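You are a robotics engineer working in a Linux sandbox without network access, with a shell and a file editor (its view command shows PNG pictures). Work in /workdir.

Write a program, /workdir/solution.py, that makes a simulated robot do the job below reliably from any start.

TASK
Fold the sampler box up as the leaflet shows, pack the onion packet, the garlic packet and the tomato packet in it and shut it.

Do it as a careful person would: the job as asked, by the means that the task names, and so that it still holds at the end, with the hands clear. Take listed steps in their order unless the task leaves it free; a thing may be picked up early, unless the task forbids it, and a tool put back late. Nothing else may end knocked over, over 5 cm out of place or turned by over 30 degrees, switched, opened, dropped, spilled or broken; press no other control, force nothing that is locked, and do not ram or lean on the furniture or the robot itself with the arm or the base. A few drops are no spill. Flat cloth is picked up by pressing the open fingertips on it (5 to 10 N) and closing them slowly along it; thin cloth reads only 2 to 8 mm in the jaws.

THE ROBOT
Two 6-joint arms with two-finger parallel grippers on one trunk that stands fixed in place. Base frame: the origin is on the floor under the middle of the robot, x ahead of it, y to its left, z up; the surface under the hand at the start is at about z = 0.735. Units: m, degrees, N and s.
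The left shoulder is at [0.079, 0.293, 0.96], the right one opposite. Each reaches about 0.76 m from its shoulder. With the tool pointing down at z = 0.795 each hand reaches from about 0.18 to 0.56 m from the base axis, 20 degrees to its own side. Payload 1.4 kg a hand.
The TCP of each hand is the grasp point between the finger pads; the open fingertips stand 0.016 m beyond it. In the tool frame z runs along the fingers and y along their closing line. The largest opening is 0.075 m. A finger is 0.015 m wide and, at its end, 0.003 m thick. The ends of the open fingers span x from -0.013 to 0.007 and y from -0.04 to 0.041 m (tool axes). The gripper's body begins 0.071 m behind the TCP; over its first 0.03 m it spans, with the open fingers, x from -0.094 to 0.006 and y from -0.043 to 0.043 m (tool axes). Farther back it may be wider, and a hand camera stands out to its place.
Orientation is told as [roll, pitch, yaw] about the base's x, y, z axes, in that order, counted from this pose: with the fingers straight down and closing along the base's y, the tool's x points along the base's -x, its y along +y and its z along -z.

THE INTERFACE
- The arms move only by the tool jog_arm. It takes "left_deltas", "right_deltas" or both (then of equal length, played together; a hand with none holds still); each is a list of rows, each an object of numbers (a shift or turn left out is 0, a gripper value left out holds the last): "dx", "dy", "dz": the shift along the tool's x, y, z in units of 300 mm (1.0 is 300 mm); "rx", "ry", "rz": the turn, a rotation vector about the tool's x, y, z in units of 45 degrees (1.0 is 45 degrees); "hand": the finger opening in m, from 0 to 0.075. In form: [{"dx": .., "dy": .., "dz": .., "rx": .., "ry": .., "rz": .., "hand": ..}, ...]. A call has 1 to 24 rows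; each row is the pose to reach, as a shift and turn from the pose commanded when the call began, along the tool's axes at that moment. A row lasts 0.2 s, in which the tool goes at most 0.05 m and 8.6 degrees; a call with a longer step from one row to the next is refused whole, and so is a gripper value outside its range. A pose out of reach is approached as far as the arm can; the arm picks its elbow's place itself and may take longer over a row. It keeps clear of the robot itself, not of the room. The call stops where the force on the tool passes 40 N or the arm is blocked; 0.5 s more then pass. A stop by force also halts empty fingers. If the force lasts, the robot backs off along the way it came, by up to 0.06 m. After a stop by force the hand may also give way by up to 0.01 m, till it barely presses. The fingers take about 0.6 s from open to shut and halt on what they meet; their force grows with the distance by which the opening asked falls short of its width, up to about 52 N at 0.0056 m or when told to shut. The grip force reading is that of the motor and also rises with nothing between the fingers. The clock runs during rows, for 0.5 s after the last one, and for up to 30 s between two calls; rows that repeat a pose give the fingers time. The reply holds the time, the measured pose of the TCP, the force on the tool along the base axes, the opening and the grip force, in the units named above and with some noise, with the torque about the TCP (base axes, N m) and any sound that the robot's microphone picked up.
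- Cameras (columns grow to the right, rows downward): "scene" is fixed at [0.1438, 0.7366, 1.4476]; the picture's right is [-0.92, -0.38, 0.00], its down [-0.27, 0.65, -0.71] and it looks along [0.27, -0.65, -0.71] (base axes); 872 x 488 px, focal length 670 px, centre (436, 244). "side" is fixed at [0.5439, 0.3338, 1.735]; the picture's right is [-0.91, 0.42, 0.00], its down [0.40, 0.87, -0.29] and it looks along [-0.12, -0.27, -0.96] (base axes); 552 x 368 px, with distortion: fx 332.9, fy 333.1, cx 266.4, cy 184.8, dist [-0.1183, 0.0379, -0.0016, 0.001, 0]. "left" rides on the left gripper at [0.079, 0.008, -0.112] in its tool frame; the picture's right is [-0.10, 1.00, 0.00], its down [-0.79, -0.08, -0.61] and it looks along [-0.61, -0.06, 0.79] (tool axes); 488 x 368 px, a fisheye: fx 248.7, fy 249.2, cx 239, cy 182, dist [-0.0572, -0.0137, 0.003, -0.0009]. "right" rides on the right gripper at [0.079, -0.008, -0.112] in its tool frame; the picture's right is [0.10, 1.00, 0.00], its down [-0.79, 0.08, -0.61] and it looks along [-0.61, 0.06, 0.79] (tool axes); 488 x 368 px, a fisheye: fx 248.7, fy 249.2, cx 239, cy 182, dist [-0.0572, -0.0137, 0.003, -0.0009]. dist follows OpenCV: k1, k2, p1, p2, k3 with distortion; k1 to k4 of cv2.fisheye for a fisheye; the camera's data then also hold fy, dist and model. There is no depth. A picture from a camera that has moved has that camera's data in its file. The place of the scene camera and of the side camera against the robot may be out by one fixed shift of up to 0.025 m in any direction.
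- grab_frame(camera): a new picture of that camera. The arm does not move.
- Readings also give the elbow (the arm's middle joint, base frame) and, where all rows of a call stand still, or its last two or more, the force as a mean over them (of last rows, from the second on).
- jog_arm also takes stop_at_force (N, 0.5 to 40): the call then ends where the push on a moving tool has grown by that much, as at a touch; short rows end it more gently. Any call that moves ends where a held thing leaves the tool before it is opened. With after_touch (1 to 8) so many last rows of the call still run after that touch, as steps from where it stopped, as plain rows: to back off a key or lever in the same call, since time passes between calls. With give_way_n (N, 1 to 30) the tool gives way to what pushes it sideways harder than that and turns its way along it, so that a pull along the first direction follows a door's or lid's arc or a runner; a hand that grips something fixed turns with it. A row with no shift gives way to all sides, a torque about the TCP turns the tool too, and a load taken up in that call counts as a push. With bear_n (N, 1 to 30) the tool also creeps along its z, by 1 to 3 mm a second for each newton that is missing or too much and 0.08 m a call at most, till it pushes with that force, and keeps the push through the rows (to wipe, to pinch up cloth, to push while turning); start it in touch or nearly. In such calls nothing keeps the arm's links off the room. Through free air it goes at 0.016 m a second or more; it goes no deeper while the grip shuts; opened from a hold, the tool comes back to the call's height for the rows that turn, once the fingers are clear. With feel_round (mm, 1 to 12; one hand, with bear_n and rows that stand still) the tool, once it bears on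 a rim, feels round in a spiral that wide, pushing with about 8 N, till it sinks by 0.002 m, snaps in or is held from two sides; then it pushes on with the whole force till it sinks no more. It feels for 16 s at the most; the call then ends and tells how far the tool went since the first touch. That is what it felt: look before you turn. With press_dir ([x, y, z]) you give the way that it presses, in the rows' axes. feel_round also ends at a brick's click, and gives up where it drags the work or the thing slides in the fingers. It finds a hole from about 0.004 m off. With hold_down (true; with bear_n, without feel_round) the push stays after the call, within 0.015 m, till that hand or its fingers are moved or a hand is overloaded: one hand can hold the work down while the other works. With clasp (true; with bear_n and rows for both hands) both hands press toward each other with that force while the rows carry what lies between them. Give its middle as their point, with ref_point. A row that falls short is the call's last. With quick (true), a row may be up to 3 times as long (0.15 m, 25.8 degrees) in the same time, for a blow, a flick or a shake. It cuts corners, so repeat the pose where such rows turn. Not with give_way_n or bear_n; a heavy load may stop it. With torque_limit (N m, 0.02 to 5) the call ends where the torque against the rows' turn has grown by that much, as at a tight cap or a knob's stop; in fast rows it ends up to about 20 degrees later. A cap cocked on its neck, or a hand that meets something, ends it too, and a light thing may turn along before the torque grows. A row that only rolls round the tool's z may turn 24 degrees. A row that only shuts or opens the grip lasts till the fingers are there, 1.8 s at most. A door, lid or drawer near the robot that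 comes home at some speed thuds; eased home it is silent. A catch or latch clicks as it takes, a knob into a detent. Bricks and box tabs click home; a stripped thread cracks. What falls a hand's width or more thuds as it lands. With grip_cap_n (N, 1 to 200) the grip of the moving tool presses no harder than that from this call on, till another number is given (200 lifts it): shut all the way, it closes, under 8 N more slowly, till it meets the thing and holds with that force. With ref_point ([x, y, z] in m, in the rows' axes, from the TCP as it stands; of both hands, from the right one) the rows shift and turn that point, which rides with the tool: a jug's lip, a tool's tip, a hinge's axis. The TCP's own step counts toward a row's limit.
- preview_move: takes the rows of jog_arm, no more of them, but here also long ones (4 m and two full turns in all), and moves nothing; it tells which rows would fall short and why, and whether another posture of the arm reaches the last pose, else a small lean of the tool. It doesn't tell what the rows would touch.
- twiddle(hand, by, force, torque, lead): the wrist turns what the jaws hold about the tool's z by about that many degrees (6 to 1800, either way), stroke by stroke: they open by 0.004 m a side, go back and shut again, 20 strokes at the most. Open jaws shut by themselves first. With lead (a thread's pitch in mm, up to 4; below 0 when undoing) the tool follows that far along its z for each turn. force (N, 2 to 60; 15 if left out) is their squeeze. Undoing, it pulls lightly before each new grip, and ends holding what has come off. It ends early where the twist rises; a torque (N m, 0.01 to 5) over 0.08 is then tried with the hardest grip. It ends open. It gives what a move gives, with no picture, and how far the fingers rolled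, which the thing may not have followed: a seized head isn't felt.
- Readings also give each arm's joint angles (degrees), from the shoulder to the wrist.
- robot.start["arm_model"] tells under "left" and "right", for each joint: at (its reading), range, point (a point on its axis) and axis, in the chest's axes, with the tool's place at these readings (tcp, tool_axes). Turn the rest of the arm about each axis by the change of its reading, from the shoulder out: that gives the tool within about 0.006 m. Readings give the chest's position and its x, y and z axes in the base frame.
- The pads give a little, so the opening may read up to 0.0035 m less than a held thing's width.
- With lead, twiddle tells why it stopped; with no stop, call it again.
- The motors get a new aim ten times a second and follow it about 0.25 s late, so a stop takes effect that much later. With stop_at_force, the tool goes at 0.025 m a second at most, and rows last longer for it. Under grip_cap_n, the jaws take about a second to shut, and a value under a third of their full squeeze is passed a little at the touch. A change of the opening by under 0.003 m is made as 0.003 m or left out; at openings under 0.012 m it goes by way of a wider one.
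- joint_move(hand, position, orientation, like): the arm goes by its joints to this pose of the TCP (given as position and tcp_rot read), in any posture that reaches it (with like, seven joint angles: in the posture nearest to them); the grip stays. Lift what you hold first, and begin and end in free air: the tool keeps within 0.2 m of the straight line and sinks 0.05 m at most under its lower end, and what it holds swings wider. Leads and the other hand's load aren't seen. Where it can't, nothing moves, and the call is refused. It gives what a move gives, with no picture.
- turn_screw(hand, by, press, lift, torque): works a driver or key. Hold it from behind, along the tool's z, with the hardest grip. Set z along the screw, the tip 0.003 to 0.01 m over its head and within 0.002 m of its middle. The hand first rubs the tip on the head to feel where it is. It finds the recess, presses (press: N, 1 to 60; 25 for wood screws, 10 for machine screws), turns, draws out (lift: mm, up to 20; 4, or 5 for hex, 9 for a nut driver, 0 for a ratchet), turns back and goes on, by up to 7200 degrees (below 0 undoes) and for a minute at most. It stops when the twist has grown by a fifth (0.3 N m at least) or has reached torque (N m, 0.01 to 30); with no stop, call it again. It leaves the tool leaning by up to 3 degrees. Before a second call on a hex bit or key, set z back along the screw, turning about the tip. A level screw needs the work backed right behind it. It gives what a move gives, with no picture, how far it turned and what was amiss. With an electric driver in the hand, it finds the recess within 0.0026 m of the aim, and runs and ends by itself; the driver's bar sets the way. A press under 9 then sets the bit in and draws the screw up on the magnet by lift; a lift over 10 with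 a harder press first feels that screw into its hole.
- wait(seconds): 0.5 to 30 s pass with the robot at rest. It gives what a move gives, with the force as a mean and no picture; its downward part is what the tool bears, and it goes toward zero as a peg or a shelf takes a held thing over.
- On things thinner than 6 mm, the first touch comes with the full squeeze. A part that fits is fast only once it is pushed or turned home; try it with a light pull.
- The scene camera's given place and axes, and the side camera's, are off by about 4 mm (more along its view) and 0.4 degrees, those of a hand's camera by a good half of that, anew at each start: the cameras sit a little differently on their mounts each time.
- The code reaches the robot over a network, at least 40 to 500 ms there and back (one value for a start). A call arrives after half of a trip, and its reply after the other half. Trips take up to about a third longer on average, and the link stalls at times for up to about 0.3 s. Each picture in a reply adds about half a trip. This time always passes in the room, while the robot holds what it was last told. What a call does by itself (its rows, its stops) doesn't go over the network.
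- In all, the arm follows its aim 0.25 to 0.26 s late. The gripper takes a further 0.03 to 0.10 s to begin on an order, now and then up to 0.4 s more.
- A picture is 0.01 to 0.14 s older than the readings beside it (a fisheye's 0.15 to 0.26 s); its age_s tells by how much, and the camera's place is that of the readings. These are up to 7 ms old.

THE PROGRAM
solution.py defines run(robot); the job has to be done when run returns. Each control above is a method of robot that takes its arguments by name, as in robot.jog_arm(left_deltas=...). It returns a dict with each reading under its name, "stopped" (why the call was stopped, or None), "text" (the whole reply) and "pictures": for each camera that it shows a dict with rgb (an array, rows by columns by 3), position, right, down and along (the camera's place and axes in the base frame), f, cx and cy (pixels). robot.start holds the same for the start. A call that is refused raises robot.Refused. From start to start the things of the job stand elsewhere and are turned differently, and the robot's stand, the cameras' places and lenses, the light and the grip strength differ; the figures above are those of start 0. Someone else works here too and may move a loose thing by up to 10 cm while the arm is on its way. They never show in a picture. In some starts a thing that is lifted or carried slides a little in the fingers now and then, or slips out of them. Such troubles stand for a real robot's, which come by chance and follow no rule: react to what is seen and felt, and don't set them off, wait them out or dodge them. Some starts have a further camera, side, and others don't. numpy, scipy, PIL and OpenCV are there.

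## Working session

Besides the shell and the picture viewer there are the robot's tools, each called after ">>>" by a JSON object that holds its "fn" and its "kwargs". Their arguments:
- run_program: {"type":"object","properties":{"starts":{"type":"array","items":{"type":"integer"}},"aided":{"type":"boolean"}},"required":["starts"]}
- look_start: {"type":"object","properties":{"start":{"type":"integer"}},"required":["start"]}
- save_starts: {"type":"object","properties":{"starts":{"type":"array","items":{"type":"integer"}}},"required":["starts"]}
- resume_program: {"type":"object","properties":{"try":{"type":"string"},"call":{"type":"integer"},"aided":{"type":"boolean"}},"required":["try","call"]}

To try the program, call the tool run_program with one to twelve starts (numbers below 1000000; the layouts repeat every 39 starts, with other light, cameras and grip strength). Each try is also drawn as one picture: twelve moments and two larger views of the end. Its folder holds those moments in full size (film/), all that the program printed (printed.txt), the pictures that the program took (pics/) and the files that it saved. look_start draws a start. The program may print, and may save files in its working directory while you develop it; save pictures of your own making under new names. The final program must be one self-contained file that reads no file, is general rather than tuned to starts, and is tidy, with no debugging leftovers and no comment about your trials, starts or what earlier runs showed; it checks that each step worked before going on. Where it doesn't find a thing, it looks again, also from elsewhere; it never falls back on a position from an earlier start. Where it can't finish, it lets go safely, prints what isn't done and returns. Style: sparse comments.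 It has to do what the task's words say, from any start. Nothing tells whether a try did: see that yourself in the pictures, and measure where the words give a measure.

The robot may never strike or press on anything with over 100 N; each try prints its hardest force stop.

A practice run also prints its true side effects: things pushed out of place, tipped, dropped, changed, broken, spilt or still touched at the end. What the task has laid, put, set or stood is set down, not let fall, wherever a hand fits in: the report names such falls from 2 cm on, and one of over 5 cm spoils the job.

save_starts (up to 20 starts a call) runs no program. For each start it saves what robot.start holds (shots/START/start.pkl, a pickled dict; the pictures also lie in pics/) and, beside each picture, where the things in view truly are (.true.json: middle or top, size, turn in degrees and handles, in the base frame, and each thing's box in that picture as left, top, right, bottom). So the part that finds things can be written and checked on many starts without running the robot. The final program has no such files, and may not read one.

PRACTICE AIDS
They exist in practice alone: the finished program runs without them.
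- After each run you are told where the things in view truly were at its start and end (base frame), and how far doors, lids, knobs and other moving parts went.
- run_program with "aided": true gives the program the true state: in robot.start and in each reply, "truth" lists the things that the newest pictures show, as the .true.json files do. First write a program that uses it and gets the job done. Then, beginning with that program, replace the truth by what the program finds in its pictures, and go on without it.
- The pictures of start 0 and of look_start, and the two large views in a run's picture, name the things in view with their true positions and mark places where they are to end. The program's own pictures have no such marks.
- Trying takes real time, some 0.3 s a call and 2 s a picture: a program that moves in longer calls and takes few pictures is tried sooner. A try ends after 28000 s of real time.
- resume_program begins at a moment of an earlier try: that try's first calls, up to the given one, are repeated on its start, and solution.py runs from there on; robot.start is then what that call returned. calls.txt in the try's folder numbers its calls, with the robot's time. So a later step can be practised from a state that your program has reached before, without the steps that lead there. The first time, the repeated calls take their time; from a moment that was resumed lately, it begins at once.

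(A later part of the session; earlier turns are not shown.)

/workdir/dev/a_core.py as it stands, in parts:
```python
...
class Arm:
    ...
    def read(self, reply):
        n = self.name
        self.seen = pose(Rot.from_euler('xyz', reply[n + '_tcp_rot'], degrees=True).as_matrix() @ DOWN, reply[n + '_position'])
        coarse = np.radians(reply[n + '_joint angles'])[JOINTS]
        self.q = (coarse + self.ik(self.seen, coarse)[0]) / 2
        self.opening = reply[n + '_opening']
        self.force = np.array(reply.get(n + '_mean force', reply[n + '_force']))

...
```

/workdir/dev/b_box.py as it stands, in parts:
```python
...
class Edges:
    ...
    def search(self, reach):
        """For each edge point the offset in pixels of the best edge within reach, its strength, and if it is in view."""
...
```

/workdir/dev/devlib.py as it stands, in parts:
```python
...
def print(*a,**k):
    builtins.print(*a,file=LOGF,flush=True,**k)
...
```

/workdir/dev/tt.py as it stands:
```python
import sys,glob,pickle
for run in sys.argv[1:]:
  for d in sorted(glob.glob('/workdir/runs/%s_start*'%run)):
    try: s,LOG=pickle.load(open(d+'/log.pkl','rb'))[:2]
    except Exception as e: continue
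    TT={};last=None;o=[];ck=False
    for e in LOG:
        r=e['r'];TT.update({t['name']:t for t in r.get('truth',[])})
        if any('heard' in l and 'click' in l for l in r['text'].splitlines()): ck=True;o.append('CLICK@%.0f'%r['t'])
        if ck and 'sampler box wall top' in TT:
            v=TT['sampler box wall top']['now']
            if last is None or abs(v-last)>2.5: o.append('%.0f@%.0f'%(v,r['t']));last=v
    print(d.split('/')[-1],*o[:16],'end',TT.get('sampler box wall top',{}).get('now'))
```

```bash
cd /workdir/dev; python3 sm.py 094; python3 tt.py 094; sed -n '/^mark 4/,$p' ../runs/094_start184/log.txt | cut -c1-190
```

```text
120 L3 [0:0@56] [1:8@288] [2:5@473] ! row 5 (right hand): arm was blocked (hand on something outside) t794.5 [3:14@943] [4:3@1047] [5:10@1339] [6:4@1489] ! no clear way for arms t1544.8 in -58,5,2 -180 0 in -58,5,2 -180 0 in 52,5,2 178 0 in -58,5,2 -180 0 in 52,5,2 178 0 in 2,9,2 177 0 [7:4@1676] [8:1@1719] END F89 I90 B88 L95 P84
173 L17 [0:0@70] [1:10@420] [2:6@667] ! right hand missed its grip t1245.8 [3:20@1518] [4:2@1597] [5:17@2138] [6:2@2223] in -55,7,2 179 0 in -55,7,2 179 0 in 54,5,2 -180 0 in -55,7,2 179 0 in 54,5,2 -180 0 in -4,7,2 -179 0 [7:3@2393] [8:1@2443] END F89 I90 B88 L95 P84
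176 L20 [0:0@55] [1:9@295] [2:6@504] ! row 5 (right hand): arm was blocked (hand on something outside) t793.3 [3:13@936] [4:3@1040] [5:8@1264] [6:2@1346] in -55,12,2 -1 0 in -55,12,2 -1 0 in 54,11,2 2 0 in -55,12,2 -1 0 in 54,11,2 2 0 in 2,11,2 2 0 [7:3@1494] [8:1@1539] END F89 I89 B88 L95 P85?
177 L21 [0:0@55] [1:6@222] [2:8@504] T22/8 T74/10 T37/9 ! row 5 (right hand): arm was blocked (hand on something outside) t713.0 T40/10 ! row 6 (right hand): arm was blocked t809.1 T56/12 T19/33 [3:13@1073] [4:2@1141] [5:7@1336] [6:4@1470] in -55,-7,2 -178 0 in -54,-7,2 -178 0 in 56,7,2 -178 0 in -54,-7,2 -178 0 in 56,7,2 -178 0 in 1,12,2 0 0 [7:4@1657] [8:2@1731] END F89 I96 B88 L95 P84?
181 L25 [0:0@58] [1:7@253] [2:6@504] [3:10@842] [4:3@933] [5:8@1162] [6:2@1235] in -57,2,2 179 0 in -57,2,2 179 0 in 47,7,2 179 0 in -57,2,2 179 0 in 47,7,2 179 0 in -5,4,2 -179 0 [7:3@1380] [8:1@1424] END F89 I89 B88 L95 P84
182 L26 [0:0@84] ! no clear way for arms t110.1 ! no clear way for arms t160.7 ! no clear way for arms t220.1 [1:6@355] [2:5@610] T69/46 [3:8@979] [4:2@1078] [5:7@1349] ! right hand : row 1 (row 1: arm can't take that pose from this posture; short by 0.0 m and 3.0 [6:3@1525] in -49,8,2 1 0 in -49,8,2 1 0 in 57,11,2 1 0 in -49,8,2 1 0 in 57,11,2 1 0 in 6,6,2 1 0 [7:4@1789] [8:2@1890] END F89 I90 B88 L95 P84
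184 L28 [0:0@58] [1:10@329] [2:5@529] ! row 6 (left hand): force on tool passed its limit at 40 N (readings are from after stop) t771 ! row 5 (left hand): force on tool passed its limit at 43 N (readings are from after stop) t943 T26/42 ! row 5 (left hand): force on tool passed its limit at 43 N (readings are from after stop) t101 T27/42 [3:14@1163] [4:2@1228] [5:9@1485] [6:3@1602] in -54,6,2 -6 0 in -54,6,2 -6 0 in 58,15,2 0 0 in -54,6,2 -6 0 in 58,15,2 0 0 in -1,9,2 0 0 [7:4@1781] sh0.51 sh0.45 sh0.32 sh0.43 sh0.48 sh0.47 ! lid will not stay shut t2262.0 P69/55 [8:13@2440] END F89 I91 B88 L91 P88?
185 L29 [0:0@55] [1:6@226] [2:7@481] ! row 5 (right hand): arm was blocked (hand on something outside) t869.0 T62/51 [3:15@1016] [4:3@1104] [5:7@1305] [6:3@1418] in -52,11,2 178 0 in -52,11,2 178 0 in 57,9,2 179 0 in -52,11,2 178 0 in 57,9,2 179 0 in 2,6,2 179 0 [7:3@1553] [8:1@1602] END F89 I89 B88 L95 P84?
186 L30 [0:0@59] [1:8@288] [2:5@493] ! right hand : row 1 (row 1: arm can't take that pose from this posture; short by 0.0 m and 3.0 [3:16@1025] [4:3@1131] [5:9@1387] [6:3@1504] in -57,12,2 0 0 in -57,12,2 0 0 in 53,14,2 2 0 in -57,12,2 0 0 in 53,14,2 2 0 in -3,15,2 1 0 [7:3@1644] [8:1@1698] END F89 I90 B88 L95 P84?
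187 L31 [0:0@58] [1:9@334] [2:6@585] [3:10@935] [4:2@1004] [5:7@1212] [6:4@1357] ! right hand missed onion packet t1377.9 in -53,-2,2 -9 0 in -53,-2,2 -9 0 in 53,11,2 0 0 in -53,-2,2 -9 0 in 53,11,2 0 0 in -1,12,2 0 0 [7:3@1544] [8:1@1590] END F89 I90 B88 L95 P84
188 L32 [0:0@62] [1:6@232] [2:6@470] ! row 6 (right hand): force on tool passed its limit at 40 N (readings are from after stop) t74 [3:9@812] [4:2@884] [5:8@1124] [6:2@1203] in -55,5,2 -180 0 in -55,5,2 -180 0 in 54,4,2 -179 0 in -55,5,2 -180 0 in 54,4,2 -179 0 in 0,5,2 -180 0 [7:3@1369] [8:1@1417] END F89 I90 B88 L95 P84
189 L33 [0:0@55] [1:6@217] [2:7@470] T70/58 ! row 6 (right hand): arm was blocked t868.9 [3:17@1165] [4:2@1234] [5:9@1495] [6:2@1568] in -56,10,2 -177 0 in -56,10,2 -177 0 in 45,13,2 0 0 in -57,11,2 -178 0 in 45,13,2 0 0 in -7,16,2 0 0 [7:3@1706] [8:2@1806] END F89 I89 B88 L95 P84
094_start120 CLICK@893 84@893 90@927 end 89.4
094_start173 CLICK@1459 83@1459 87@1461 89@1501 end 88.8
094_start176 CLICK@893 84@893 91@924 end 90.3
094_start177 CLICK@1018 80@1018 83@1061 end 83.3
094_start181 CLICK@794 84@794 90@829 end 90.1
094_start182 CLICK@909 83@909 89@957 end 88.8
094_start184 CLICK@1114 81@1114 88@1150 end 87.9
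094_start185 CLICK@971 86@971 90@1003 end 89.8
094_start186 CLICK@975 85@975 90@1012 end 89.6
094_start187 CLICK@884 85@884 89@921 end 88.9
094_start188 CLICK@749 84@749 89@793 end 89.0
094_start189 CLICK@1117 88@1117 90@1154 end 89.8
mark 4 t 1228.2
> lid flap right z 0,-4,-100 x 100,0,0 hold None err 0,1,0 t 1235.3 cpu 0.3
  = P15/15 | off:  | 423,78,-162 err -2,3,0 tilt 0 cpu 1.9
> lid flap right z -21,-4,-98 x 98,-1,-21 hold None err -1,3,0 t 1260.5 cpu 0.3
  = P59/61 | off:  | 423,77,-162 err -1,4,0 tilt 0 cpu 1.8
> right lid wing right z -4,0,-100 x 0,-100,0 hold None err 2,8,0 t 1289.6 cpu 0.3
  = RW10/11 | off:  | 424,77,-162 err -1,6,0 tilt 0 cpu 2.0
> left side left z -4,0,-100 x 0,-100,0 hold None err -2,6,0 t 1324.2 cpu 0.3
  =  | off:  | 468,74,144 err -1,6,0 tilt 0 cpu 0.8
  slid True 520,80,-270 -> 467,80,144
> left lid wing right z 4,0,-100 x 0,100,0 hold None err 1,2,0 t 1351.6 cpu 0.3
  = LW13/14 | off:  | 464,79,143 err 2,2,0 tilt 0 cpu 2.0
> left lid wing right z 4,0,-100 x 0,100,0 hold None err 0,4,1 t 1376.6 cpu 0.3
  = LW85/86 | off:  | 462,83,142 err 1,2,1 tilt 0 cpu 1.9
> left side left z -4,0,-100 x 0,100,0 hold None err -2,7,1 t 1411.6 cpu 0.3
  =  | off:  | 520,83,162 err 0,6,0 tilt 0 cpu 0.7
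  slid True 520,80,162 -> 520,89,162
> right lid wing right z -4,-41,-91 x -2,91,-41 hold None err 3,7,0 t 1437.4 cpu 0.3
  = RW31/33 | off:  | 521,84,163 err 2,6,0 tilt 0 cpu 1.8
> right lid wing right z -4,-41,-91 x -2,91,-41 hold None err 3,7,0 t 1461.5 cpu 0.3
  = RW92/89 | off:  | 520,84,163 err 2,8,1 tilt 0 cpu 1.6
mark 5 t 1485.4
> left side left z -4,0,-100 x 0,-100,0 hold None err 0,7,1 t 1503.2 cpu 0.3
  =  | off:  | 416,27,-163 err 1,5,1 tilt 0 cpu 0.7
  slid True 415,35,198 -> 417,32,-162
> left lid wing right z 4,-26,-97 x 1,97,-26 hold -20,-15,5 err 1,5,0 t 1530.2 cpu 0.3
  = B21/20 L-3/-1 | off:  | 415,27,-163 err 1,3,0 tilt 0 cpu 4.6
> lid right z -25,-30,-92 x 72,-70,3 hold -20,-15,4 err 4,2,0 t 1573.9 cpu 0.3
  = B41/41 L1/1 | off:  | 415,27,-163 err 0,3,0 tilt 0 cpu 4.3
mark 6 t 1601.7
  seen onion -173,330,5 true -176,324,5 47 0
> left side left z -2,42,-91 x -1,-91,-42 hold None err 2,1,-1 t 1619.4 cpu 0.3
  =  | off:  | 418,30,-109 err 0,8,0 tilt 0 cpu 0.7
  slid True 415,35,-108 -> 418,38,-109
> floor right z -11,64,-76 x -9,-77,-64 hold None err 0,12,0 t 1663.3 cpu 0.9
  =  | off:  | 418,36,-111 err 2,6,0 tilt 0 cpu 0.6
  seen onion -52,8,1 true -54,6,2 -6 0
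  seen garlic 250,337,5 true 244,336,5 -2 0
  seen onion -53,5,1 true -54,6,2 -6 0
> floor right z 11,64,-76 x 9,-77,-64 hold None err 6,5,1 t 1711.3 cpu 0.6
  =  | off:  | 418,36,-111 err 2,5,0 tilt 0 cpu 0.6
  seen garlic 59,14,1 true 58,15,2 0 0
  seen tomato 340,334,5 true 332,333,5 1 0
  seen onion -53,5,1 true -54,6,2 -6 0
  seen garlic 60,12,1 true 58,15,2 0 0
> floor right z 0,47,-88 x 0,-88,-47 hold None err 2,10,0 t 1762.6 cpu 0.6
  =  | off:  | 418,36,-111 err 2,5,0 tilt 0 cpu 0.6
  seen tomato 0,11,1 true -1,9,2 0 0
mark 7 t 1780.7
> left side left z -2,42,-91 x -1,-91,-42 hold None err 5,8,1 t 1786.2 cpu 0.2
  =  | off:  | 426,40,-161 err 2,3,0 tilt 0 cpu 0.6
  slid True 415,35,-162 -> 428,43,-161
> lid right z -23,-33,-91 x 97,-8,-21 hold -3,-79,31 err 5,-5,0 t 1814.6 cpu 0.3
  share 0.51 6 434,28,-170 415,107,-170
  = B47/48 L25/22 P57/61 | off:  | 415,107,-170 err 1,3,0 tilt 0 cpu 15.5
> lid right z -23,-33,-91 x 97,-8,-21 hold -3,-79,31 err 3,1,0 t 1880.6 cpu 0.3
  share 0.45 6 421,77,-171 403,189,-170
  share 0.32 6 431,175,-136 403,189,-170
  share 0.60 4 414,120,-169 403,189,-170
  = B53/49 L18/22 P58/61 | off: LW85/79 | 403,189,-170 err 2,9,0 tilt 0 cpu 26.6
> lid right z -23,-33,-91 x 97,-8,-21 hold -3,-79,31 err 3,3,0 t 1960.2 cpu 0.3
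  share 0.43 6 417,174,-168 393,268,-168
  = B49/49 L22/22 P58/61 | off: LW85/75 | 393,268,-168 err -2,6,0 tilt 0 cpu 17.3
> lid right z -45,-31,-84 x 89,-15,-42 hold -3,-79,31 err 6,6,-1 t 2025.4 cpu 0.3
  share 0.48 6 403,284,-175 397,344,-178
  = B50/49 L21/22 P61/64 | off: LW85/75 | 397,344,-178 err 5,6,-1 tilt 0 cpu 18.3
> left side left z -3,0,-100 x 0,-100,0 hold None err -3,4,-1 t 2091.7 cpu 0.4
  =  | off: LW85/75 | 410,262,162 err -1,4,0 tilt 0 cpu 0.6
  slid True 415,260,-198 -> 409,266,162
> lid right z -23,-33,-91 x -97,8,21 hold 0,-79,32 err 1,5,0 t 2121.2 cpu 0.3
  share 0.47 6 417,279,150 452,318,149
  = B51/49 L17/22 P64/63 | off: LW85/68 | 452,318,149 err 1,18,1 tilt 0 cpu 17.7
> left side left z -4,0,-100 x 0,100,0 hold None err -2,7,1 t 2187.9 cpu 0.4
  =  | off: LW85/68 | 415,246,162 err -1,6,0 tilt 0 cpu 0.6
  slid True 415,260,162 -> 414,252,162
> lid right z -23,-33,-91 x -97,8,21 hold 0,-79,32 err 1,5,0 t 2217.5 cpu 0.3
  = B51/49 L28/29 P65/62 | off: LW85/55 | 443,283,152 err -10,-13,0 tilt 0 cpu 8.4
! the lid will not stay shut LS89 RS89 LB89 RB95 LF90? RF90? F89? T88 I91 B49 L29 LW55 RW89 P62 t 2262.0
> left side left z -4,42,-91 x 2,91,42 hold None err -5,2,1 t 2280.2 cpu 0.3
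  =  | off: LW85/55 | 425,272,162 err -5,0,1 tilt 0 cpu 0.6
  slid True 415,260,162 -> 420,272,163
> lid right z -23,-33,-91 x -97,8,21 hold 0,-79,32 err -3,0,1 t 2307.3 cpu 0.3
  = B52/48 L37/44 P69/55 | off: RB95/88 LW85/19 | 433,280,156 err 4,8,0 tilt 0 cpu 8.8
> left side left z -4,42,-91 x 2,91,42 hold None err -2,7,1 t 2367.8 cpu 0.4
  =  | off: RB95/88 L37/44 LW85/19 P69/55 | 411,254,162 err -1,8,0 tilt 0 cpu 0.6
  slid True 415,260,162 -> 410,262,162
  share 0.74 2 418,262,163 411,254,162
> lid right z 0,-71,-71 x -100,0,0 hold 3,-79,31 err 7,8,1 t 2397.4 cpu 0.3
  = B87/88 L90/91 P55/88 | off: LW85/-19 | 421,265,158 err 1,4,0 tilt 0 cpu 8.7
mark 8 t 2439.8
! None LS89 RS89 LB89 RB90? LF90? RF90? F89 T88 I91 B88 L91 LW-19 RW88? P88 t 2439.8
end LS89 RS89 LB89? RB90? LF90? RF90? F89 T88 I91 B88 L91 LW-19 RW88 P88? | 421,265,736,158,0
```

```bash
cd /workdir/dev; python3 tl.py ../runs/094_start184 1800 1850 LS,RS,LB,RB,B,L,LW,RW,P | cut -c1-200; python3 mt.py ../runs/094_start184 1810 1860; cat mt.py | head -20
```

```text
1802.8 426,40,736 -161 0 LS92 RS89 LB89 RB95 B39 L0 LW85 RW89? P61 | l -88,11,64 j40.6 g0 e-2,3,0 F-1,0,-3 | r 241,308,224 j74.9 g0 e1,-1,0 F-5,1,1
1804.0 426,40,736 -161 0 LS92 RS89 LB89 RB95 B39 L0 LW85 RW89? P61 | l -88,11,99 j40.6 g0 e-2,4,0 F0,-1,-4 | r 241,308,224 j74.9 g0 e1,-1,0 F-4,1,2
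1808.3 426,40,736 -161 0 LS92 RS89 LB89 RB95 B39 L0 LW85? RW89 P61 | l 32,-30,212 j74.9 g0 e0,-1,-3 F-7,6,1 | r 249,106,217 j74.9 g0 e1,-2,2 F-3,-1,2
1814.6 426,40,736 -161 0 LS92 RS89 LB89 RB95 B39 L0 LW85? RW89 P61 | l -4,-82,89 j0.0 g37 e1,-1,-4 F-5,3,-1 | r 23,264,166 j74.9 g0 e1,2,1 F10,-4,-1
1816.6 426,40,736 -161 0 LS92 RS89 LB89 RB95 B39 L0 LW85? RW89 P61 | l -5,-86,31 j0.0 g37 e1,-2,-2 F1,1,3 | r 23,268,120 j74.9 g0 e1,-1,-1 F-1,-1,3
1818.5 428,34,736 -161 0 LS92 RS89 LB89 RB95 B38 L0 LW85? RW89 P61 | l -11,-78,36 j0.0 g36 e-5,0,3 F4,-4,3 | r 21,262,120 j74.9 g0 e0,-1,-1 F-1,0,2
1820.3 428,33,736 -161 0 LS92 RS89 LB89 RB95 B38? L0 LW85 RW89 P61 | l -11,-79,36 j0.0 g37 e-5,1,4 F4,-4,2 | r 21,265,73 j74.9 g0 e0,2,3 F-1,-1,3
1826.0 429,32,737 -163 1 LS92 RS89? LB91 RB95 B91 L22 LW85 RW89 P61 | l -8,-79,35 j0.0 g37 e-6,2,3 F4,-4,2 | r 18,69,104 j74.9 g0 e4,13,40 F0,1,3
1828.0 429,33,736 -163 0 LS92 RS89 LB92 RB95 B91 L41 LW85? RW89 P61 | l -8,-78,36 j0.0 g36 e-6,2,3 F3,-3,2 | r 17,54,69 j74.9 g0 e3,-4,5 F0,1,4
1829.7 429,34,736 -163 0 LS92 RS89 LB94 RB95 B91 L42 LW85? RW89 P61 | l -9,-78,35 j0.0 g37 e-7,1,3 F2,-3,2 | r 18,51,67 j74.9 g0 e4,1,13 F-2,7,10
1830.7 429,34,736 -163 0 LS92 RS89 LB95 RB96 B91 L42 LW85? RW89 P61 | l -9,-78,35 j0.0 g37 e-7,1,3 F2,-4,2 | r 18,51,67 j74.9 g0 e3,1,12 F1,7,12
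1833.0 426,46,736 -164 0 LS92? RS89 LB95 RB96 B91 L41 LW84 RW89 P61 | l -5,-61,106 j0.0 g37 e-2,0,2 F5,-5,0 | r 15,54,66 j67.1 g1 e1,-5,9 F-3,4,4
1835.6 426,49,736 -165 0 LS92 RS89? LB95 RB96 B91 L40 LW83 RW89 P82 | l -4,-42,73 j0.0 g37 e-2,0,0 F5,-8,1 | r 15,56,67 j67.1 g0 e1,-7,10 F-1,5,4
1836.6 426,49,736 -165 0 LS92 RS89? LB95 RB96 B91 L39 LW83 RW89 P83 | l -5,-41,73 j0.0 g36 e-2,1,0 F5,-8,1 | r 15,56,67 j67.1 g0 e1,-6,9 F-4,5,4
1837.7 426,49,736 -165 0 LS92 RS89? LB95 RB96 B91 L39 LW83 RW89 P83 | l -5,-41,73 j0.0 g36 e-2,1,1 F4,-9,1 | r 15,57,66 j67.1 g1 e1,-6,9 F-6,6,6
1838.7 426,49,736 -165 0 LS92 RS89? LB95 RB96 B91 L39 LW83 RW89 P83 | l -5,-41,73 j0.0 g36 e-2,1,1 F6,-8,1 | r 15,57,66 j67.1 g1 e1,-6,9 F-6,5,8
1841.8 426,50,736 -165 0 LS91 RS89? LB96 RB96 B91 L42 LW82 RW89 P101 | l -8,-33,57 j0.0 g36 e-6,12,12 F1,-3,4 | r 16,55,66 j64.7 g2 e1,-4,19 F-1,9,16
1843.0 426,50,736 -165 0 LS91 RS89? LB97 RB98 B91 L42 LW82 RW89 P102 | l -9,-35,56 j0.0 g37 e-7,11,12 F0,0,5 | r 16,55,66 j64.7 g2 e1,-4,19 F-1,9,16
1844.0 426,51,736 -165 0 LS91 RS89? LB98 RB98 B91 L42 LW81 RW89 P76 | l -7,-41,47 j0.0 g36 e-5,4,3 F1,0,3 | r 16,55,66 j64.7 g2 e1,-5,19 F-1,9,16
1847.1 424,64,736 -166 0 LS91? RS89 LB97 RB97 B91 L41 LW80 RW89 P62 | l 7,-76,65 j0.0 g37 e3,1,-4 F-4,3,-3 | r 12,86,47 j74.9 g1 e-2,8,11 F2,5,12
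1848.7 424,65,736 -166 0 LS91? RS89 LB97 RB97 B91 L41 LW80 RW89 P62 | l 8,-75,65 j0.0 g37 e3,0,-4 F-4,3,-3 | r 11,92,43 j74.9 g0 e-3,13,7 F1,4,11
../runs/094_start184 [(1859.2, ['lid flap'])]
import pickle,sys
run,t0,t1=sys.argv[1],float(sys.argv[2]),float(sys.argv[3])
M=pickle.load(open('/workdir/runs/%s/log.pkl'%run,'rb'))[3]
print(run,[(m['t'],list(m['spans'])[-1:]) for m in M if t0<m['t']<t1])
```

```bash
cd /workdir/dev; sed -n 1,128p b_box.py
```

```text
# ---------------------------------------------------------------- the box

HALF = 0.0015
SIDES = {'left': -1, 'right': 1}
FRONT = ['inner wall', 'wall top', 'front wall']
STANDING = FRONT + ['left front ear', 'right front ear', 'left side', 'right side']


class Panel:
    """A convex piece of the blank. Box axes: x to its right side, y to its lid, origin in the floor's middle."""

    def __init__(self, outline, parent=None, hinge=(0, 0), out=(0, 1)):
        V = np.array(outline, float) / 1000
        if np.sum(V[:, 0] * np.roll(V[:, 1], -1) - V[:, 1] * np.roll(V[:, 0], -1)) < 0:
            V = V[::-1]
        self.V = np.c_[V, np.zeros(len(V))]
        self.normals = np.cross(unit(np.roll(self.V, -1, 0) - self.V), EZ)
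        self.bounds = (self.normals * self.V).sum(1)
        self.parent, self.hinge, self.out = parent, mm(*hinge, 0), np.array([*out, 0.0])
        self.axis = np.cross(self.out, EZ)
        self.depth = ((self.V - self.hinge) @ self.out).max()
        points, normals = [], []
        for a, b, n in zip(self.V, np.roll(self.V, -1, 0), self.normals):
            count = int(np.linalg.norm(b - a) / 0.005)
            points += [a + (b - a) * (k + 0.5) / count for k in range(count)]
            normals += [n] * count
        self.rim, self.rim_normals = np.array(points), np.array(normals)
        grid = np.mgrid[-0.15:0.15:0.012, -0.18:0.29:0.012, 0:1].reshape(3, -1).T
        self.cloud = np.vstack([self.V, self.rim, grid[self.outside(grid) < -0.004]])

    def outside(self, P):
        return (P @ self.normals.T - self.bounds).max(-1)


def both(half):
    return half + [(-x, y) for x, y in half[::-1]]


def blank():
    panels = {
        'floor': Panel(both([(96.5, -69), (96.5, 69)])),
        'front wall': Panel(both([(96.5, -116), (96.5, -69)]), 'floor', (0, -69), (0, -1)),
        'wall top': Panel(both([(94, -123), (94, -116)]), 'front wall', (0, -116), (0, -1)),
        'inner wall': Panel(both([(91, -168), (93.5, -123)]), 'wall top', (0, -123), (0, -1)),
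        'back wall': Panel(both([(96.5, 69), (96.5, 116)]), 'floor', (0, 69)),
        'lid': Panel(both([(92.3, 116), (92.3, 244)]), 'back wall', (0, 116)),
        'lid flap': Panel(both([(86.5, 244), (76, 282.5)]), 'lid', (0, 244)),
    }
    for side, s in SIDES.items():
        def add(name, outline, parent, hinge, out):
            panels[side + name] = Panel([(s * x, y) for x, y in outline], parent, (s * hinge[0], hinge[1]), (s * out[0], out[1]))
        add(' side', [(96.5, -65.7), (143.5, -65.7), (143.5, 65.7), (96.5, 65.7)], 'floor', (96.5, 0), (1, 0))
        add(' front ear', [(99.5, -65.7), (141.5, -65.7), (141.5, -105), (131, -125), (99.5, -125)], side + ' side', (120, -65.7), (0, -1))
        add(' back ear', [(99.5, 65.7), (141.5, 65.7), (141.5, 99), (131, 119), (99.5, 119)], side + ' side', (120, 65.7), (0, 1))
        add(' lid wing', [(92.3, 237), (131, 221), (131, 165), (122, 147), (112, 135), (103, 127), (92.3, 122)], 'lid', (92.3, 190), (1, 0))
    return panels


PANELS = blank()
NAMES = list(PANELS)
RIM = np.vstack([p.rim for p in PANELS.values()])
RIM_NORMALS = np.vstack([p.rim_normals for p in PANELS.values()])
RIM_OWNER = np.concatenate([[i] * len(p.rim) for i, p in enumerate(PANELS.values())])
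TABS = (np.abs(np.abs(RIM[:, 0]) - 0.0525) < 0.018) & (RIM[:, 1] < -0.1679)
RIM[TABS, 1] -= 0.003


def lineage(name):
    return [] if name is None else [name] + lineage(PANELS[name].parent)


MOVED_BY = {n: np.array([n in lineage(m) for m in NAMES]) for n in NAMES}


class Box:
    """Where the box lies and how far each crease is bent, in degrees."""

    def __init__(self, T, angles=None):
        self.T, self.angles = T, dict(angles or dict.fromkeys(NAMES[1:], 0.0))
        self.frames = {'floor': T}
        for name in NAMES[1:]:
            p = PANELS[name]
            self.frames[name] = self.frames[p.parent] @ about(p.hinge, p.axis, self.angles[name])
        self.stack = np.array([self.frames[n] for n in NAMES])

    @staticmethod
    def lying(x, y, yaw, angles=None):
        return Box(pose(rot(EZ, yaw), (x, y, TABLE + HALF)), angles)

    @property
    def place(self):
        return np.array([*self.T[:2, 3], np.degrees(np.arctan2(self.T[1, 0], self.T[0, 0]))])

    @property
    def home(self):
        """The same box at the origin, where strokes are laid out."""
        return Box.lying(0, 0, 0, self.angles)

    def slope(self, name):
        return sum(self.angles.get(n, 0) for n in lineage(name))

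    def bent(self, changes):
        return Box(self.T, {**self.angles, **changes})

    def crease(self, name):
        """Axes at a crease, fixed to the parent: x along it, y out over the unbent panel, z up from it."""
        p = PANELS[name]
        return self.frames[p.parent] @ pose(np.column_stack([p.axis, p.out, EZ]), p.hinge)

    def cloud(self, names=NAMES):
        return np.vstack([carry(self.frames[n], PANELS[n].cloud) for n in names])

    def cast(self, eye, P):
        """How far beyond each point the ray from the eye meets each panel, inf for a miss."""
        rays = P - eye
        length = np.linalg.norm(rays, axis=1)
        hits = np.full((len(NAMES), len(P)), np.inf)
        for i, name in enumerate(NAMES):
            F = self.frames[name]
            o, d = (eye - F[:3, 3]) @ F[:3, :3], rays @ F[:3, :3]
            s = -o[2] / np.where(np.abs(d[:, 2]) < 1e-9, 1e-9, d[:, 2])
            met = (s > 0) & (PANELS[name].outside(o + s[:, None] * d) < 0.0005)
            hits[i, met] = ((s - 1) * length)[met]
        return hits
```

```bash
cd /workdir/dev; cat > sh.py <<'EOF'
import sys,glob,pickle,re
SH={'left side':'LS','right side':'RS','left back ear':'LB','right back ear':'RB','left lid wing':'LW','right lid wing':'RW','back wall':'B','lid':'L'}
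for run in sys.argv[1:]:
  for d in sorted(glob.glob('/workdir/runs/%s_start*'%run)):
    try: s,LOG=pickle.load(open(d+'/log.pkl','rb'))[:2]
    except Exception as e: continue
    L=open(d+'/log.txt').read().splitlines()
    k=[i for i,l in enumerate(L) if l.startswith('mark 7')]
    if not k: continue
    ts=[float(re.search(r' t (\S+)',l)[1]) for l in L[k[0]:] if l.startswith('> lid ')]
    if not ts: continue
    TT={}
    for e in LOG:
        r=e['r']
        if r['t']>ts[0]+3: break
        TT.update({t['name']:t for t in r.get('truth',[])})
    print(d.split('/')[-1],*['%s%.1f'%(v,TT['sampler box '+k]['now']) for k,v in SH.items()],'tries',len(ts))
EOF
python3 sh.py 094 092 088 | cut -c1-110; python3 - <<'EOF'
import pickle
s,LOG=pickle.load(open('/workdir/runs/094_start184/log.pkl','rb'))[:2]
TT={};last=None
for e in LOG:
    r=e['r'];TT.update({t['name']:t for t in r.get('truth',[])})
    if r['t']>500:
        v=TT['sampler box left side']['now']
        if last is None or abs(v-last)>0.7: print('%.0f:%.1f'%(r['t'],v),end=' ');last=v
EOF
```

```text
094_start120 LS90.3 RS89.2 LB92.7 RB85.3 LW86.7 RW94.3 B41.8 L2.9 tries 1
094_start173 LS89.2 RS90.4 LB90.0 RB90.0 LW89.9 RW91.6 B42.7 L0.6 tries 1
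094_start176 LS89.3 RS89.3 LB89.1 RB91.4 LW89.1 RW94.2 B41.6 L0.6 tries 1
094_start177 LS90.7 RS89.1 LB87.8 RB92.3 LW87.5 RW91.6 B38.6 L-0.3 tries 1
094_start181 LS89.2 RS91.0 LB88.3 RB87.3 LW86.1 RW89.9 B42.4 L0.6 tries 1
094_start182 LS91.2 RS89.1 LB94.5 RB91.6 LW88.2 RW91.5 B41.9 L2.4 tries 1
094_start184 LS91.6 RS89.1 LB88.9 RB94.8 LW85.4 RW89.0 B39.1 L0.1 tries 8
094_start185 LS89.2 RS90.5 LB91.9 RB86.7 LW90.0 RW87.1 B41.9 L0.6 tries 1
094_start186 LS89.2 RS89.2 LB88.5 RB91.5 LW93.5 RW93.9 B42.0 L0.6 tries 1
094_start187 LS90.6 RS90.0 LB90.1 RB91.8 LW89.7 RW85.1 B41.9 L0.6 tries 1
094_start188 LS89.1 RS89.1 LB89.1 RB90.0 LW95.3 RW89.6 B42.9 L4.9 tries 1
094_start189 LS89.2 RS89.2 LB90.0 RB90.0 LW90.6 RW92.0 B41.7 L0.4 tries 2
092_start41 LS89.2 RS90.1 LB92.5 RB93.0 LW86.9 RW87.9 B43.1 L0.6 tries 1
092_start44 LS89.2 RS89.4 LB88.6 RB90.3 LW91.9 RW93.9 B41.7 L0.5 tries 1
092_start52 LS89.5 RS89.1 LB92.1 RB89.9 LW87.7 RW86.0 B41.8 L0.4 tries 1
092_start55 LS90.0 RS89.2 LB93.1 RB91.4 LW93.7 RW89.1 B42.7 L2.8 tries 1
092_start57 LS89.1 RS90.9 LB90.0 RB90.3 LW88.3 RW94.0 B39.4 L-0.3 tries 1
092_start58 LS90.2 RS89.2 LB96.2 RB85.3 LW97.0 RW95.7 B41.3 L0.3 tries 2
092_start61 LS90.0 RS88.9 LB90.2 RB91.7 LW89.0 RW94.0 B40.4 L0.1 tries 1
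092_start62 LS89.5 RS89.2 LB94.1 RB90.1 LW86.8 RW84.5 B41.2 L0.3 tries 1
092_start63 LS90.1 RS89.2 LB92.2 RB93.3 LW87.0 RW83.6 B40.4 L0.0 tries 1
092_start66 LS89.1 RS90.6 LB89.5 RB91.8 LW95.8 RW94.8 B40.7 L0.2 tries 1
092_start76 LS89.2 RS89.7 LB88.2 RB90.7 LW92.7 RW86.1 B40.7 L2.9 tries 3
092_start78 LS89.0 RS89.1 LB91.2 RB89.3 LW89.1 RW94.2 B40.9 L0.2 tries 1
088_start10 LS91.1 RS89.8 LB88.2 RB92.3 LW89.1 RW84.8 B40.4 L0.1 tries 2
088_start21 LS89.4 RS89.3 LB91.8 RB87.7 LW90.7 RW93.6 B41.9 L3.2 tries 1
088_start22 LS90.8 RS89.1 LB90.4 RB89.9 LW95.9 RW84.8 B39.6 L0.0 tries 2
088_start23 LS91.5 RS89.5 LB92.6 RB92.4 LW91.8 RW93.8 B42.1 L0.4 tries 3
088_start28 LS90.6 RS89.1 LB93.9 RB94.7 LW99.1 RW95.0 B40.4 L0.0 tries 2
088_start3 LS90.8 RS89.1 LB87.0 RB93.9 LW98.4 RW97.0 B40.1 L0.0 tries 1
088_start39 LS89.1 RS89.5 LB90.8 RB87.4 LW83.3 RW91.4 B42.5 L0.6 tries 8
088_start7 LS90.0 RS89.1 LB90.7 RB93.9 LW86.2 RW100.0 B42.4 L2.3 tries 1
088_start9 LS89.2 RS90.3 LB90.4 RB89.7 LW98.4 RW86.7 B41.0 L-0.0 tries 1
502:76.5 717:70.8 755:81.3 757:84.5 758:91.7 767:90.6 773:79.4 857:77.8 865:76.8 869:74.9 872:73.7 919:78.3 922:79.5 923:80.4 926:81.2 930:82.1 945:79.7 995:80.4 998:81.3 1002:83.1 1013:84.0 1019:79.6 1095:85.5 1097:89.1 1111:88.3 1150:89.1 1627:91.6 1907:90.8 1985:90.0 1987:88.9 2099:91.0 2231:90.2 2244:89.0 
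```

```bash
cd /workdir/dev; sed -n 1,286p e_plan.py
```

```text
# ---------------------------------------------------------------- choosing strokes and places

def other(hand):
    return HANDS[1 - HANDS.index(hand)]


HOLD_AXES = [(0.0, leaning(np.eye(4), yaw)) for yaw in range(0, 360, 45)]
HOLD_AXES += [((lean / 75) ** 2, rot(EZ, way) @ leaning(np.eye(4), yaw, lean))
              for lean in (18, 35) for way in range(0, 360, 45) for yaw in range(0, 360, 45)]


class Holds:
    """Poses at which the second hand may pin the card down with a force, or else stand in the way of the box."""

    def __init__(self, poses, costs, down):
        self.poses, self.costs, self.down = np.array(poses), np.array(costs), down
        self.off = 0.012 * (EZ if down else -EY)

    def cleared(self, states):
        flat, hand = [n for n in NAMES if all(abs(b.angles.get(m, 0)) < 4 for b in states for m in lineage(n))], balls(self.poses, 0)
        clear = np.min([off_card(box, hand[..., :3], HAND[:, 3], flat + ([] if self.down else STANDING)) for box in states], 0)
        tips = carry(self.poses, TIP)
        keep = (clear > 0.003) & ((np.min([PANELS[n].outside(tips) for n in flat], 0) < -0.008) | (not self.down))
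        return Holds(self.poses[keep], (self.costs + np.maximum(1 - clear / 0.02, 0) ** 2 / 3)[keep], self.down)

    def beside(self, hold, way):
        """What the second hand does at a Way of the first: it stays, or touches the Way's (point, direction, force)."""
        if way.aid is None:
            return Way(hold, 0, -self.down * EZ - way.force * [0.4, 0.4, 0])
        point, direction, force = way.aid
        return Way(touching(hold[:3, :3], point + EX * carry(hold, TIP)[0], direction), 0, force)


def pins(xs, ys, down):
    R = np.array([R for _, R in HOLD_AXES])
    return Holds(np.concatenate([standing(R, mm(x, y, 3) + TABLE * EZ) for x in xs for y in ys]),
                 [cost for cost, _ in HOLD_AXES] * len(xs) * len(ys), down)


def backstops():
    poses, costs = [], []
    for x, yaw, lean, side in itertools.product((-25, 0, 25), range(0, 360, 45), (6, 14), (-24, -12, 0, 12, 24)):
        R = leaning(np.eye(4), yaw, -lean, side)
        P = carry(touching(R, np.zeros(3), EY), skin(0))
        if P[P[:, 2] < 0.056, 1].max() < 0.009 and P[(P[:, 2] > 0.015) & (P[:, 2] < 0.025), 1].max() > -0.0025:
            poses.append(touching(rot(EX, 10) @ R, mm(x, -72.5, 36) + TABLE * EZ, EY))
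            costs.append((side / 60) ** 2 + abs(x) / 200)
    return Holds(poses, costs, 0)


def crowding(between):
    return np.where(between > 0.009, np.maximum(1 - between / 0.06, 0) ** 2 + 50 * np.maximum(0.02 - between, 0), np.inf)


class Task:
    """Strokes that would each do one step, and the ways in which the other hand may hold the box meanwhile.
    `outward` is a direction that had better not point away from the arm; with `persist` a stroke goes on when the
    card slides between the fingers."""

    def __init__(self, touch, strokes, holds=None, hands=HANDS, outward=(0, 0, 0), persist=False):
        self.name, self.hands, self.outward, self.persist, self.strokes, costs, keys = touch[0], hands, outward, persist, [], [], []
        for cost, legs in strokes:
            ways = [way for leg in legs for way in leg]
            clear = min(hand_off_card(w.box, w.T, w.jaw, touch=touch) for w in ways[1::2])
            if clear > 0.002:
                self.strokes.append(legs)
                costs.append(cost + 0.6 * max(1 - clear / 0.012, 0) ** 2)
                work = [way for leg in legs[2:-1] for way in leg]
                far = max(work, key=lambda w: gap(ways[1].T, w.T)[1] / 300 + gap(ways[1].T, w.T)[0])
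                keys.append([ways[0].free(0.045 * EZ), ways[-1].free(0.035 * EZ), ways[1], work[len(work) // 4],
                             work[len(work) // 2], far, max(work, key=lambda w: np.linalg.norm(w.force))])
        self.costs, self.rated, self.pairs = np.array(costs), {}, {}
        self.T, self.wrench = (np.array([[getattr(w, k) for w in ways] for ways in keys]) for k in ('T', 'wrench'))
        if keys:
            self.jaws = np.array([min(w.jaw + 0.025, keys[0][2].jaw) for w in keys[0]])
            aided = [w for w in ways if w.aid]
            self.aided = aided and [max(aided, key=lambda w: w.aid[0][2]), max(aided, key=lambda w: np.linalg.norm(w.aid[2]))]
            self.holds = holds and holds.cleared([w.box for w in keys[0][2:6]])

    def pair_costs(self, i):
        """What each hold costs beside one stroke, by the distance between the two hands."""
        if i not in self.pairs:
            between = apart(balls(self.holds.poses, 0), balls(self.T[i], self.jaws).reshape(-1, 4))
            self.pairs[i] = self.holds.costs + crowding(between)
        return self.pairs[i]

    def options(self, crew, place, limit=2.5):
        """For the box at a place: (cost, hand, stroke's number, hold) for the best few strokes, cheapest first."""
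        G, found = planar(place), []
        for hand in self.hands if self.strokes else ():
            arm, T = crew.arms[hand], G @ self.T
            near = np.flatnonzero(posture(arm, T)[1].min(1) > 4)
            if not len(near):
                continue
            wrench = (self.wrench[near].reshape(-1, 3) @ G[:3, :3].T).reshape(len(near), -1, 6)
            costs, spheres = exerting(arm, T[near], wrench, self.jaws)
            costs = costs.max(1) + self.costs[near] + crew.table.hindrance(T[near], spheres[:, :, 0], self.jaws)
            radial = (T[near, 2, :3, 3] - arm.points[0]) * [2.5, 2.5, 0]
            costs += np.maximum(radial @ G[:3, :3] @ self.outward, 0) * (radial ** 2).sum(1)
            ranks = [k for k in np.argsort(costs)[:12 if self.persist else 6] if costs[k] < limit]
            helper, holds = crew.arms[other(hand)], self.holds
            if not holds:
                parked = limb(helper, crew.parks[helper.name], 0.075)[1]
                found += [(costs[k], hand, near[k], None) for k in ranks if apart(spheres[k], parked).min() > 0.02]
            elif ranks and len(holds.poses):
                H = G @ holds.poses
                spare = np.minimum(posture(helper, H)[1], posture(helper, shifted(H, 0.06 * EZ))[1])
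                reach = np.where(spare > 4, np.maximum(1 - spare / 25, 0) ** 2, np.inf)
                for k in ranks:
                    rough = reach + self.pair_costs(near[k])
                    few = np.r_[np.argsort(rough)[:12], np.argsort(rough)[12:84:2]]
                    few = few[rough[few] + costs[k] < min([limit] + [f[0] + 0.3 for f in found])]
                    if not len(few):
                        continue
                    effort, pinning = exerting(helper, H[few], np.r_[-1.15 * holds.down * EZ, 0, 0, 0], 0)
                    between = apart(pinning, np.swapaxes(spheres[k], 0, 1).reshape(2, -1, 4)).min(1)
                    between = np.minimum(between, apart(limb(helper, shifted(H[few], 0.06 * EZ), 0)[1], spheres[k, :2, 0].reshape(-1, 4)))
                    for way in self.aided:
                        more, aiding = exerting(helper, G @ [holds.beside(holds.poses[j], way).T for j in few], np.r_[G[:3, :3] @ way.aid[2], 0, 0, 0], 0)
                        effort, between = np.maximum(effort, more), np.minimum(between, apart(aiding[:, 0], spheres[k, :, 0].reshape(-1, 4)))
                    total = costs[k] + effort + holds.costs[few] + crowding(between)
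                    total += crew.table.hindrance(H[few, None], pinning[:, :1], 0)
                    found += [(total[j], hand, near[k], holds.poses[few[j]]) for j in np.argsort(total)[:2] if total[j] < limit]
        return sorted(found, key=lambda f: f[0])

    def cost(self, crew, place):
        key = tuple(np.round(place, 3))
        if key not in self.rated:
            self.rated[key] = min([f[0] for f in self.options(crew, place)], default=9.0)
        return self.rated[key]


class Packing(Task):
    """Laying a packet in the box, which has to stand clear of the hand that fetches it at the pose `take`."""

    def __init__(self, strokes, hand, packet, take):
        super().__init__(['floor', 'left side', 'right side'], strokes, hands=[hand])
        self.take, self.fetching = take, shifted(packet @ take, np.outer([0, 0.04, 0.08], EZ))

    def options(self, crew, place, limit=2.5):
        spheres = limb(crew.arms[self.hands[0]], self.fetching, 0.075)[1]
        clear = arm_off_card(Box.lying(*place, crew.box.angles), self.fetching, 0.075, spheres).min() > 0.015
        return super().options(crew, place, limit) if clear else []


def nip_task(box, name, top):
    box, touch = box.home, [name, PANELS[name].parent]
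    if name == 'inner wall':
        box, touch = box.bent({'wall top': 0, name: box.slope(name) - box.angles['front wall']}), touch + ['front wall']
    if box.angles[name] < 4.5:
        return Task(touch, nips(break_crease, box.bent({name: 0}), name), outward=0.6 * PANELS[name].out)
    milder = nips(fold_over, box, name, 130, 0.42) if 'side' in name and box.angles[name] < 62 else []
    return Task(touch, nips(fold_over, box, name, top) + [(cost + 0.6, legs) for cost, legs in milder], outward=0.25 * PANELS[name].out)


def ear_task(box, name, top):
    rest, radius, strokes = box.angles[name], 1000 * PANELS[name].depth - 11, []
    if rest < 30:
        for end, a, b, flip in itertools.product((148, 125, 90) if 'back' in name else (125, 90), (-10, 20), (-10, 12, 30), (1, -1)):
            cost = (a / 70) ** 2 + (b / 80) ** 2 + abs(a - b) / 200 + max(125 - end, 0) / 60
            strokes.append((cost, twist_ear(box.home, name, radius, (a, b), flip, end)))
    else:
        strokes = [((lean / 45) ** 2, push_ear(box.home, name, rot(EZ, way) @ leaning(np.eye(4), yaw, lean), top))
                   for lean, way in [(0, 0)] + [(18, way) for way in range(0, 360, 90)] for yaw in range(0, 360, 45)]
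    return Task([name], strokes, pins((-60, 0, 60), (-140, -95, -35, 35, 95, 150, 215), 14))


def lift_task(box):
    strokes = [((tilt / 60) ** 2 + abs(spot) / 300 + (100 - upright) / 80, lift_front(box.home, spot, tilt, flip, upright))
               for spot, tilt, flip, upright in itertools.product((-40, 0, 40), (-25, 0, 25), (1, -1), (85, 100))]
    return Task(['inner wall', 'wall top'], strokes, pins((-45, 0, 45), (-15, 12), 20))


def roll_task(box):
    spots, sides, ears = ((0,), range(-24, 25, 8), ['left front ear', 'right front ear']) if hanging(box) else ((-15, 0, 15), (-15, 0, 15), [])
    strokes = [((side / 45) ** 2 + abs(spot) / 300, roll_front(box.home, spot, side, yaw)) for spot in spots for side in sides for yaw in (0, 180)]
    return Task([*FRONT, 'floor', *ears], strokes, pins((-68, -55, -30, 0, 30, 55, 68), (15, 40), 18), persist=True)


def click_task(box):
    return Task(FRONT, [((lean / 40) ** 2 + (side / 40) ** 2 + abs(x) / 300, press(box.home, leaning(np.eye(4), yaw, lean, side), mm(x, -64.5, 50), 25))
                        for x, yaw, lean, side in itertools.product((-30, 0, 30), (90, 270), (0, 15, -15), (0, 15, -15))])


def back_task(box):
    holds = pins((-55, -20, 20, 55), (-15, 10, 35), 16)
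    if box.slope('lid') > 12:
        return Task(['lid', 'lid flap'], [((lean / 80) ** 2 + (side / 40) ** 2 + abs(x) / 300, push_back(box.home, leaning(np.eye(4), yaw, lean, side), x))
                                          for x, yaw, lean, side in itertools.product((-30, 0, 30), (0, 180, 225, 270, 315), (18, 32), (0, 15, -15))], holds)
    strokes = [((75 - top) / 100 + (top + b - a) / 400, lift_lid(box.home, side + ' lid wing', top, (a, top + b), flip))
               for top, side, a, b, flip in itertools.product((75, 54), SIDES, (-25, -5, 15), (-45, -30, -15), (1, -1)) if top + b > a]
    return Task(['left lid wing', 'right lid wing'], strokes, holds)


def pack_tasks(crew, packet, slot, stacked):
    """For each good grip on a packet, the task of laying it in the box. A packet taken askew turns to fit the jaws."""
    grips, tasks = [], []
    for (hand, arm), yaw, tilt in itertools.product(crew.arms.items(), (90, 270), (0, 14, -14, 28, -28, 40, -40, 48, -48)):
        skews = np.array(list(itertools.product((0, 12, -12, 24, -24), (0, 8, -8))))
        takes = np.array([taking(yaw, tilt, *skew) for skew in skews])
        T = np.stack([shifted(packet @ takes, z * EZ) for z in (0, 0.08)], 1)
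        costs, spheres = exerting(arm, T, np.zeros(6), 0.075)
        costs = costs.max(1) + (tilt / 50) ** 2 + ((skews / [30, 12]) ** 2).sum(1)
        clear = (spheres[:, 0, 0, 9:19] @ [0, 0, 1, -1]).min(1) > packet[2, 3] + 0.008
        costs[~clear | (crew.table.overhead(spheres[:, 0, 0]) < 0)] = np.inf
        grips.append((costs.min(), hand, yaw, tilt, takes[costs.argmin()]))
    for cost, hand, yaw, tilt, take in sorted(grips, key=lambda grip: grip[0]):
        if cost < 4 and sum(task.hands == [hand] for task in tasks) < 4:
            strokes = [(min(cost, 1) / 2, lay_packet(crew.box.home, taking(yaw, tilt), turn, slot, stacked)) for turn in (0, 180)]
            task = Packing(strokes, hand, packet, take)
            tasks += [task] if task.strokes else []
    return tasks


def shut_task(box):
    strokes = [((side / 40) ** 2 + abs(x) / 300, shut_lid(box.home, x, side, yaw))
               for x, yaw, side in itertools.product((-25, 0, 25), (0, 180), (0, 14, -14, 28, -28))]
    return Task(['lid', 'lid flap', 'back wall'], strokes, backstops(), persist=True)


def handles(box):
    return [side for side in SIDES if box.angles[side + ' side'] > 55]


def slide_task(box, route):
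    """Lead the box along a row of places by a raised side; until there is one, drag it under a fingertip."""
    G, strokes = inv(planar(box.place)), []
    for side in handles(box):
        name = side + ' side'
        boxes = [Box(G @ Box.lying(*place).T, {**box.angles, name: max(86, box.angles[name])}) for place in route]
        height = 139 if box.angles['back wall'] > 28 else 129  # over any packets
        for y, tilt, flip in itertools.product((-25, 0, 25), (-25, 0, 25), (1, -1)):
            ways = [Way(grasp(b, name, (SIDES[side] * height, y), tilt, flip), box=b) for b in boxes]
            strokes.append(((tilt / 70) ** 2 + abs(y) / 300, leading(ways, (0.044, 0.04), 25, speed=0.05, turn=20)))
    if strokes:
        return Task(['left side', 'right side'], strokes)
    shifts = (route - route[0])[::2] * [1, 1, 0] @ G[:3, :3].T
    strokes = [(cost + np.hypot(x, y) / 300, drag(box.home, R, mm(x, y, 3), shifts))
               for x, y in ((0, 0), (-60, 0), (60, 0), (0, -95), (0, 95), (0, 170)) for cost, R in HOLD_AXES[:72:3]]
    return Task(['floor', 'front wall', 'back wall', 'lid'], strokes)


COARSE = np.mgrid[0.31:0.54:0.035, -0.1:0.37:0.045, -180:180:18].reshape(3, -1).T, 0.022
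FINE = np.mgrid[0.29:0.56:0.02, -0.1:0.42:0.025, -180:180:9].reshape(3, -1).T, 0.015
SHIFTS = np.mgrid[-0.12:0.13:0.03, -0.15:0.16:0.03, 0:1].reshape(3, -1).T


def shift_to(place, targets):
    step = targets - place
    step[..., 2] = wrap(step[..., 2])
    return step


def route_to(table, box, target):
    """Places along which the box gets to a target without meeting anything, or None."""
    share, step = np.linspace(0, 1, 33)[:, None], shift_to(box.place, target)
    bows = np.array([(x, y, turn * step[2]) for x in (0, -0.035, 0.035, -0.07, -0.105) for y in (0, -0.04, 0.04, 0.09, 0.14) for turn in (0, -0.2, 0.2)])
    routes = box.place + share * step + np.sin(np.pi * share) * bows[:, None]
    room = table.clearance(box, routes)
    wanted = np.minimum(0.035, np.minimum(room[0, 0] + 0.1 * share[:, 0], room[0, -1] + 0.1 * share[::-1, 0]))
    lack = np.maximum(wanted - room, 0).max(1)
    best = (lack * 12 + np.hypot(bows[:, 0], bows[:, 1]) + 0.01 * (bows[:, 2] != 0)).argmin()
    return routes[best, ::4] if lack[best] < 0.014 else None


def stations(crew, tasks, limit, grid, margin):
    """Other places for the box at which one of the tasks costs less than the limit, the best for all of them first."""
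    places = grid if handles(crew.box) else crew.box.place + SHIFTS
    places = places[crew.table.clearance(crew.box, places) > margin]
    step = shift_to(crew.box.place, places)
    effort, found = np.hypot(step[:, 0], step[:, 1]) + (step[:, 2] / 130) ** 2, []
    for i in np.argsort(effort):
        while found and found[0][0] - 0.45 * len(tasks) < effort[i]:
            yield places[heapq.heappop(found)[1]]
        if 0.015 < effort[i] < 4 * (limit - 0.5):
            costs = np.array([task.cost(crew, places[i]) for task in tasks])
            best = costs.argmin()
            if costs[best] < limit:
                nearby = [tasks[best].cost(crew, places[i] + [0.008 * x, 0.008 * y, x * y]) for x, y in ((1, 0), (-1, 1), (-1, -1))]
                costs[best] = max(costs[best], min(max(nearby), costs[best] + 0.6) - 0.15)
            costs += crew.ill_luck(places[i]) / 4
            if costs.min() < limit:
                heapq.heappush(found, (effort[i] + np.minimum(costs, 1.4).sum() + max(costs.min() - 0.7, 0) * 2, i))
    yield from (places[i] for _, i in sorted(found))
```

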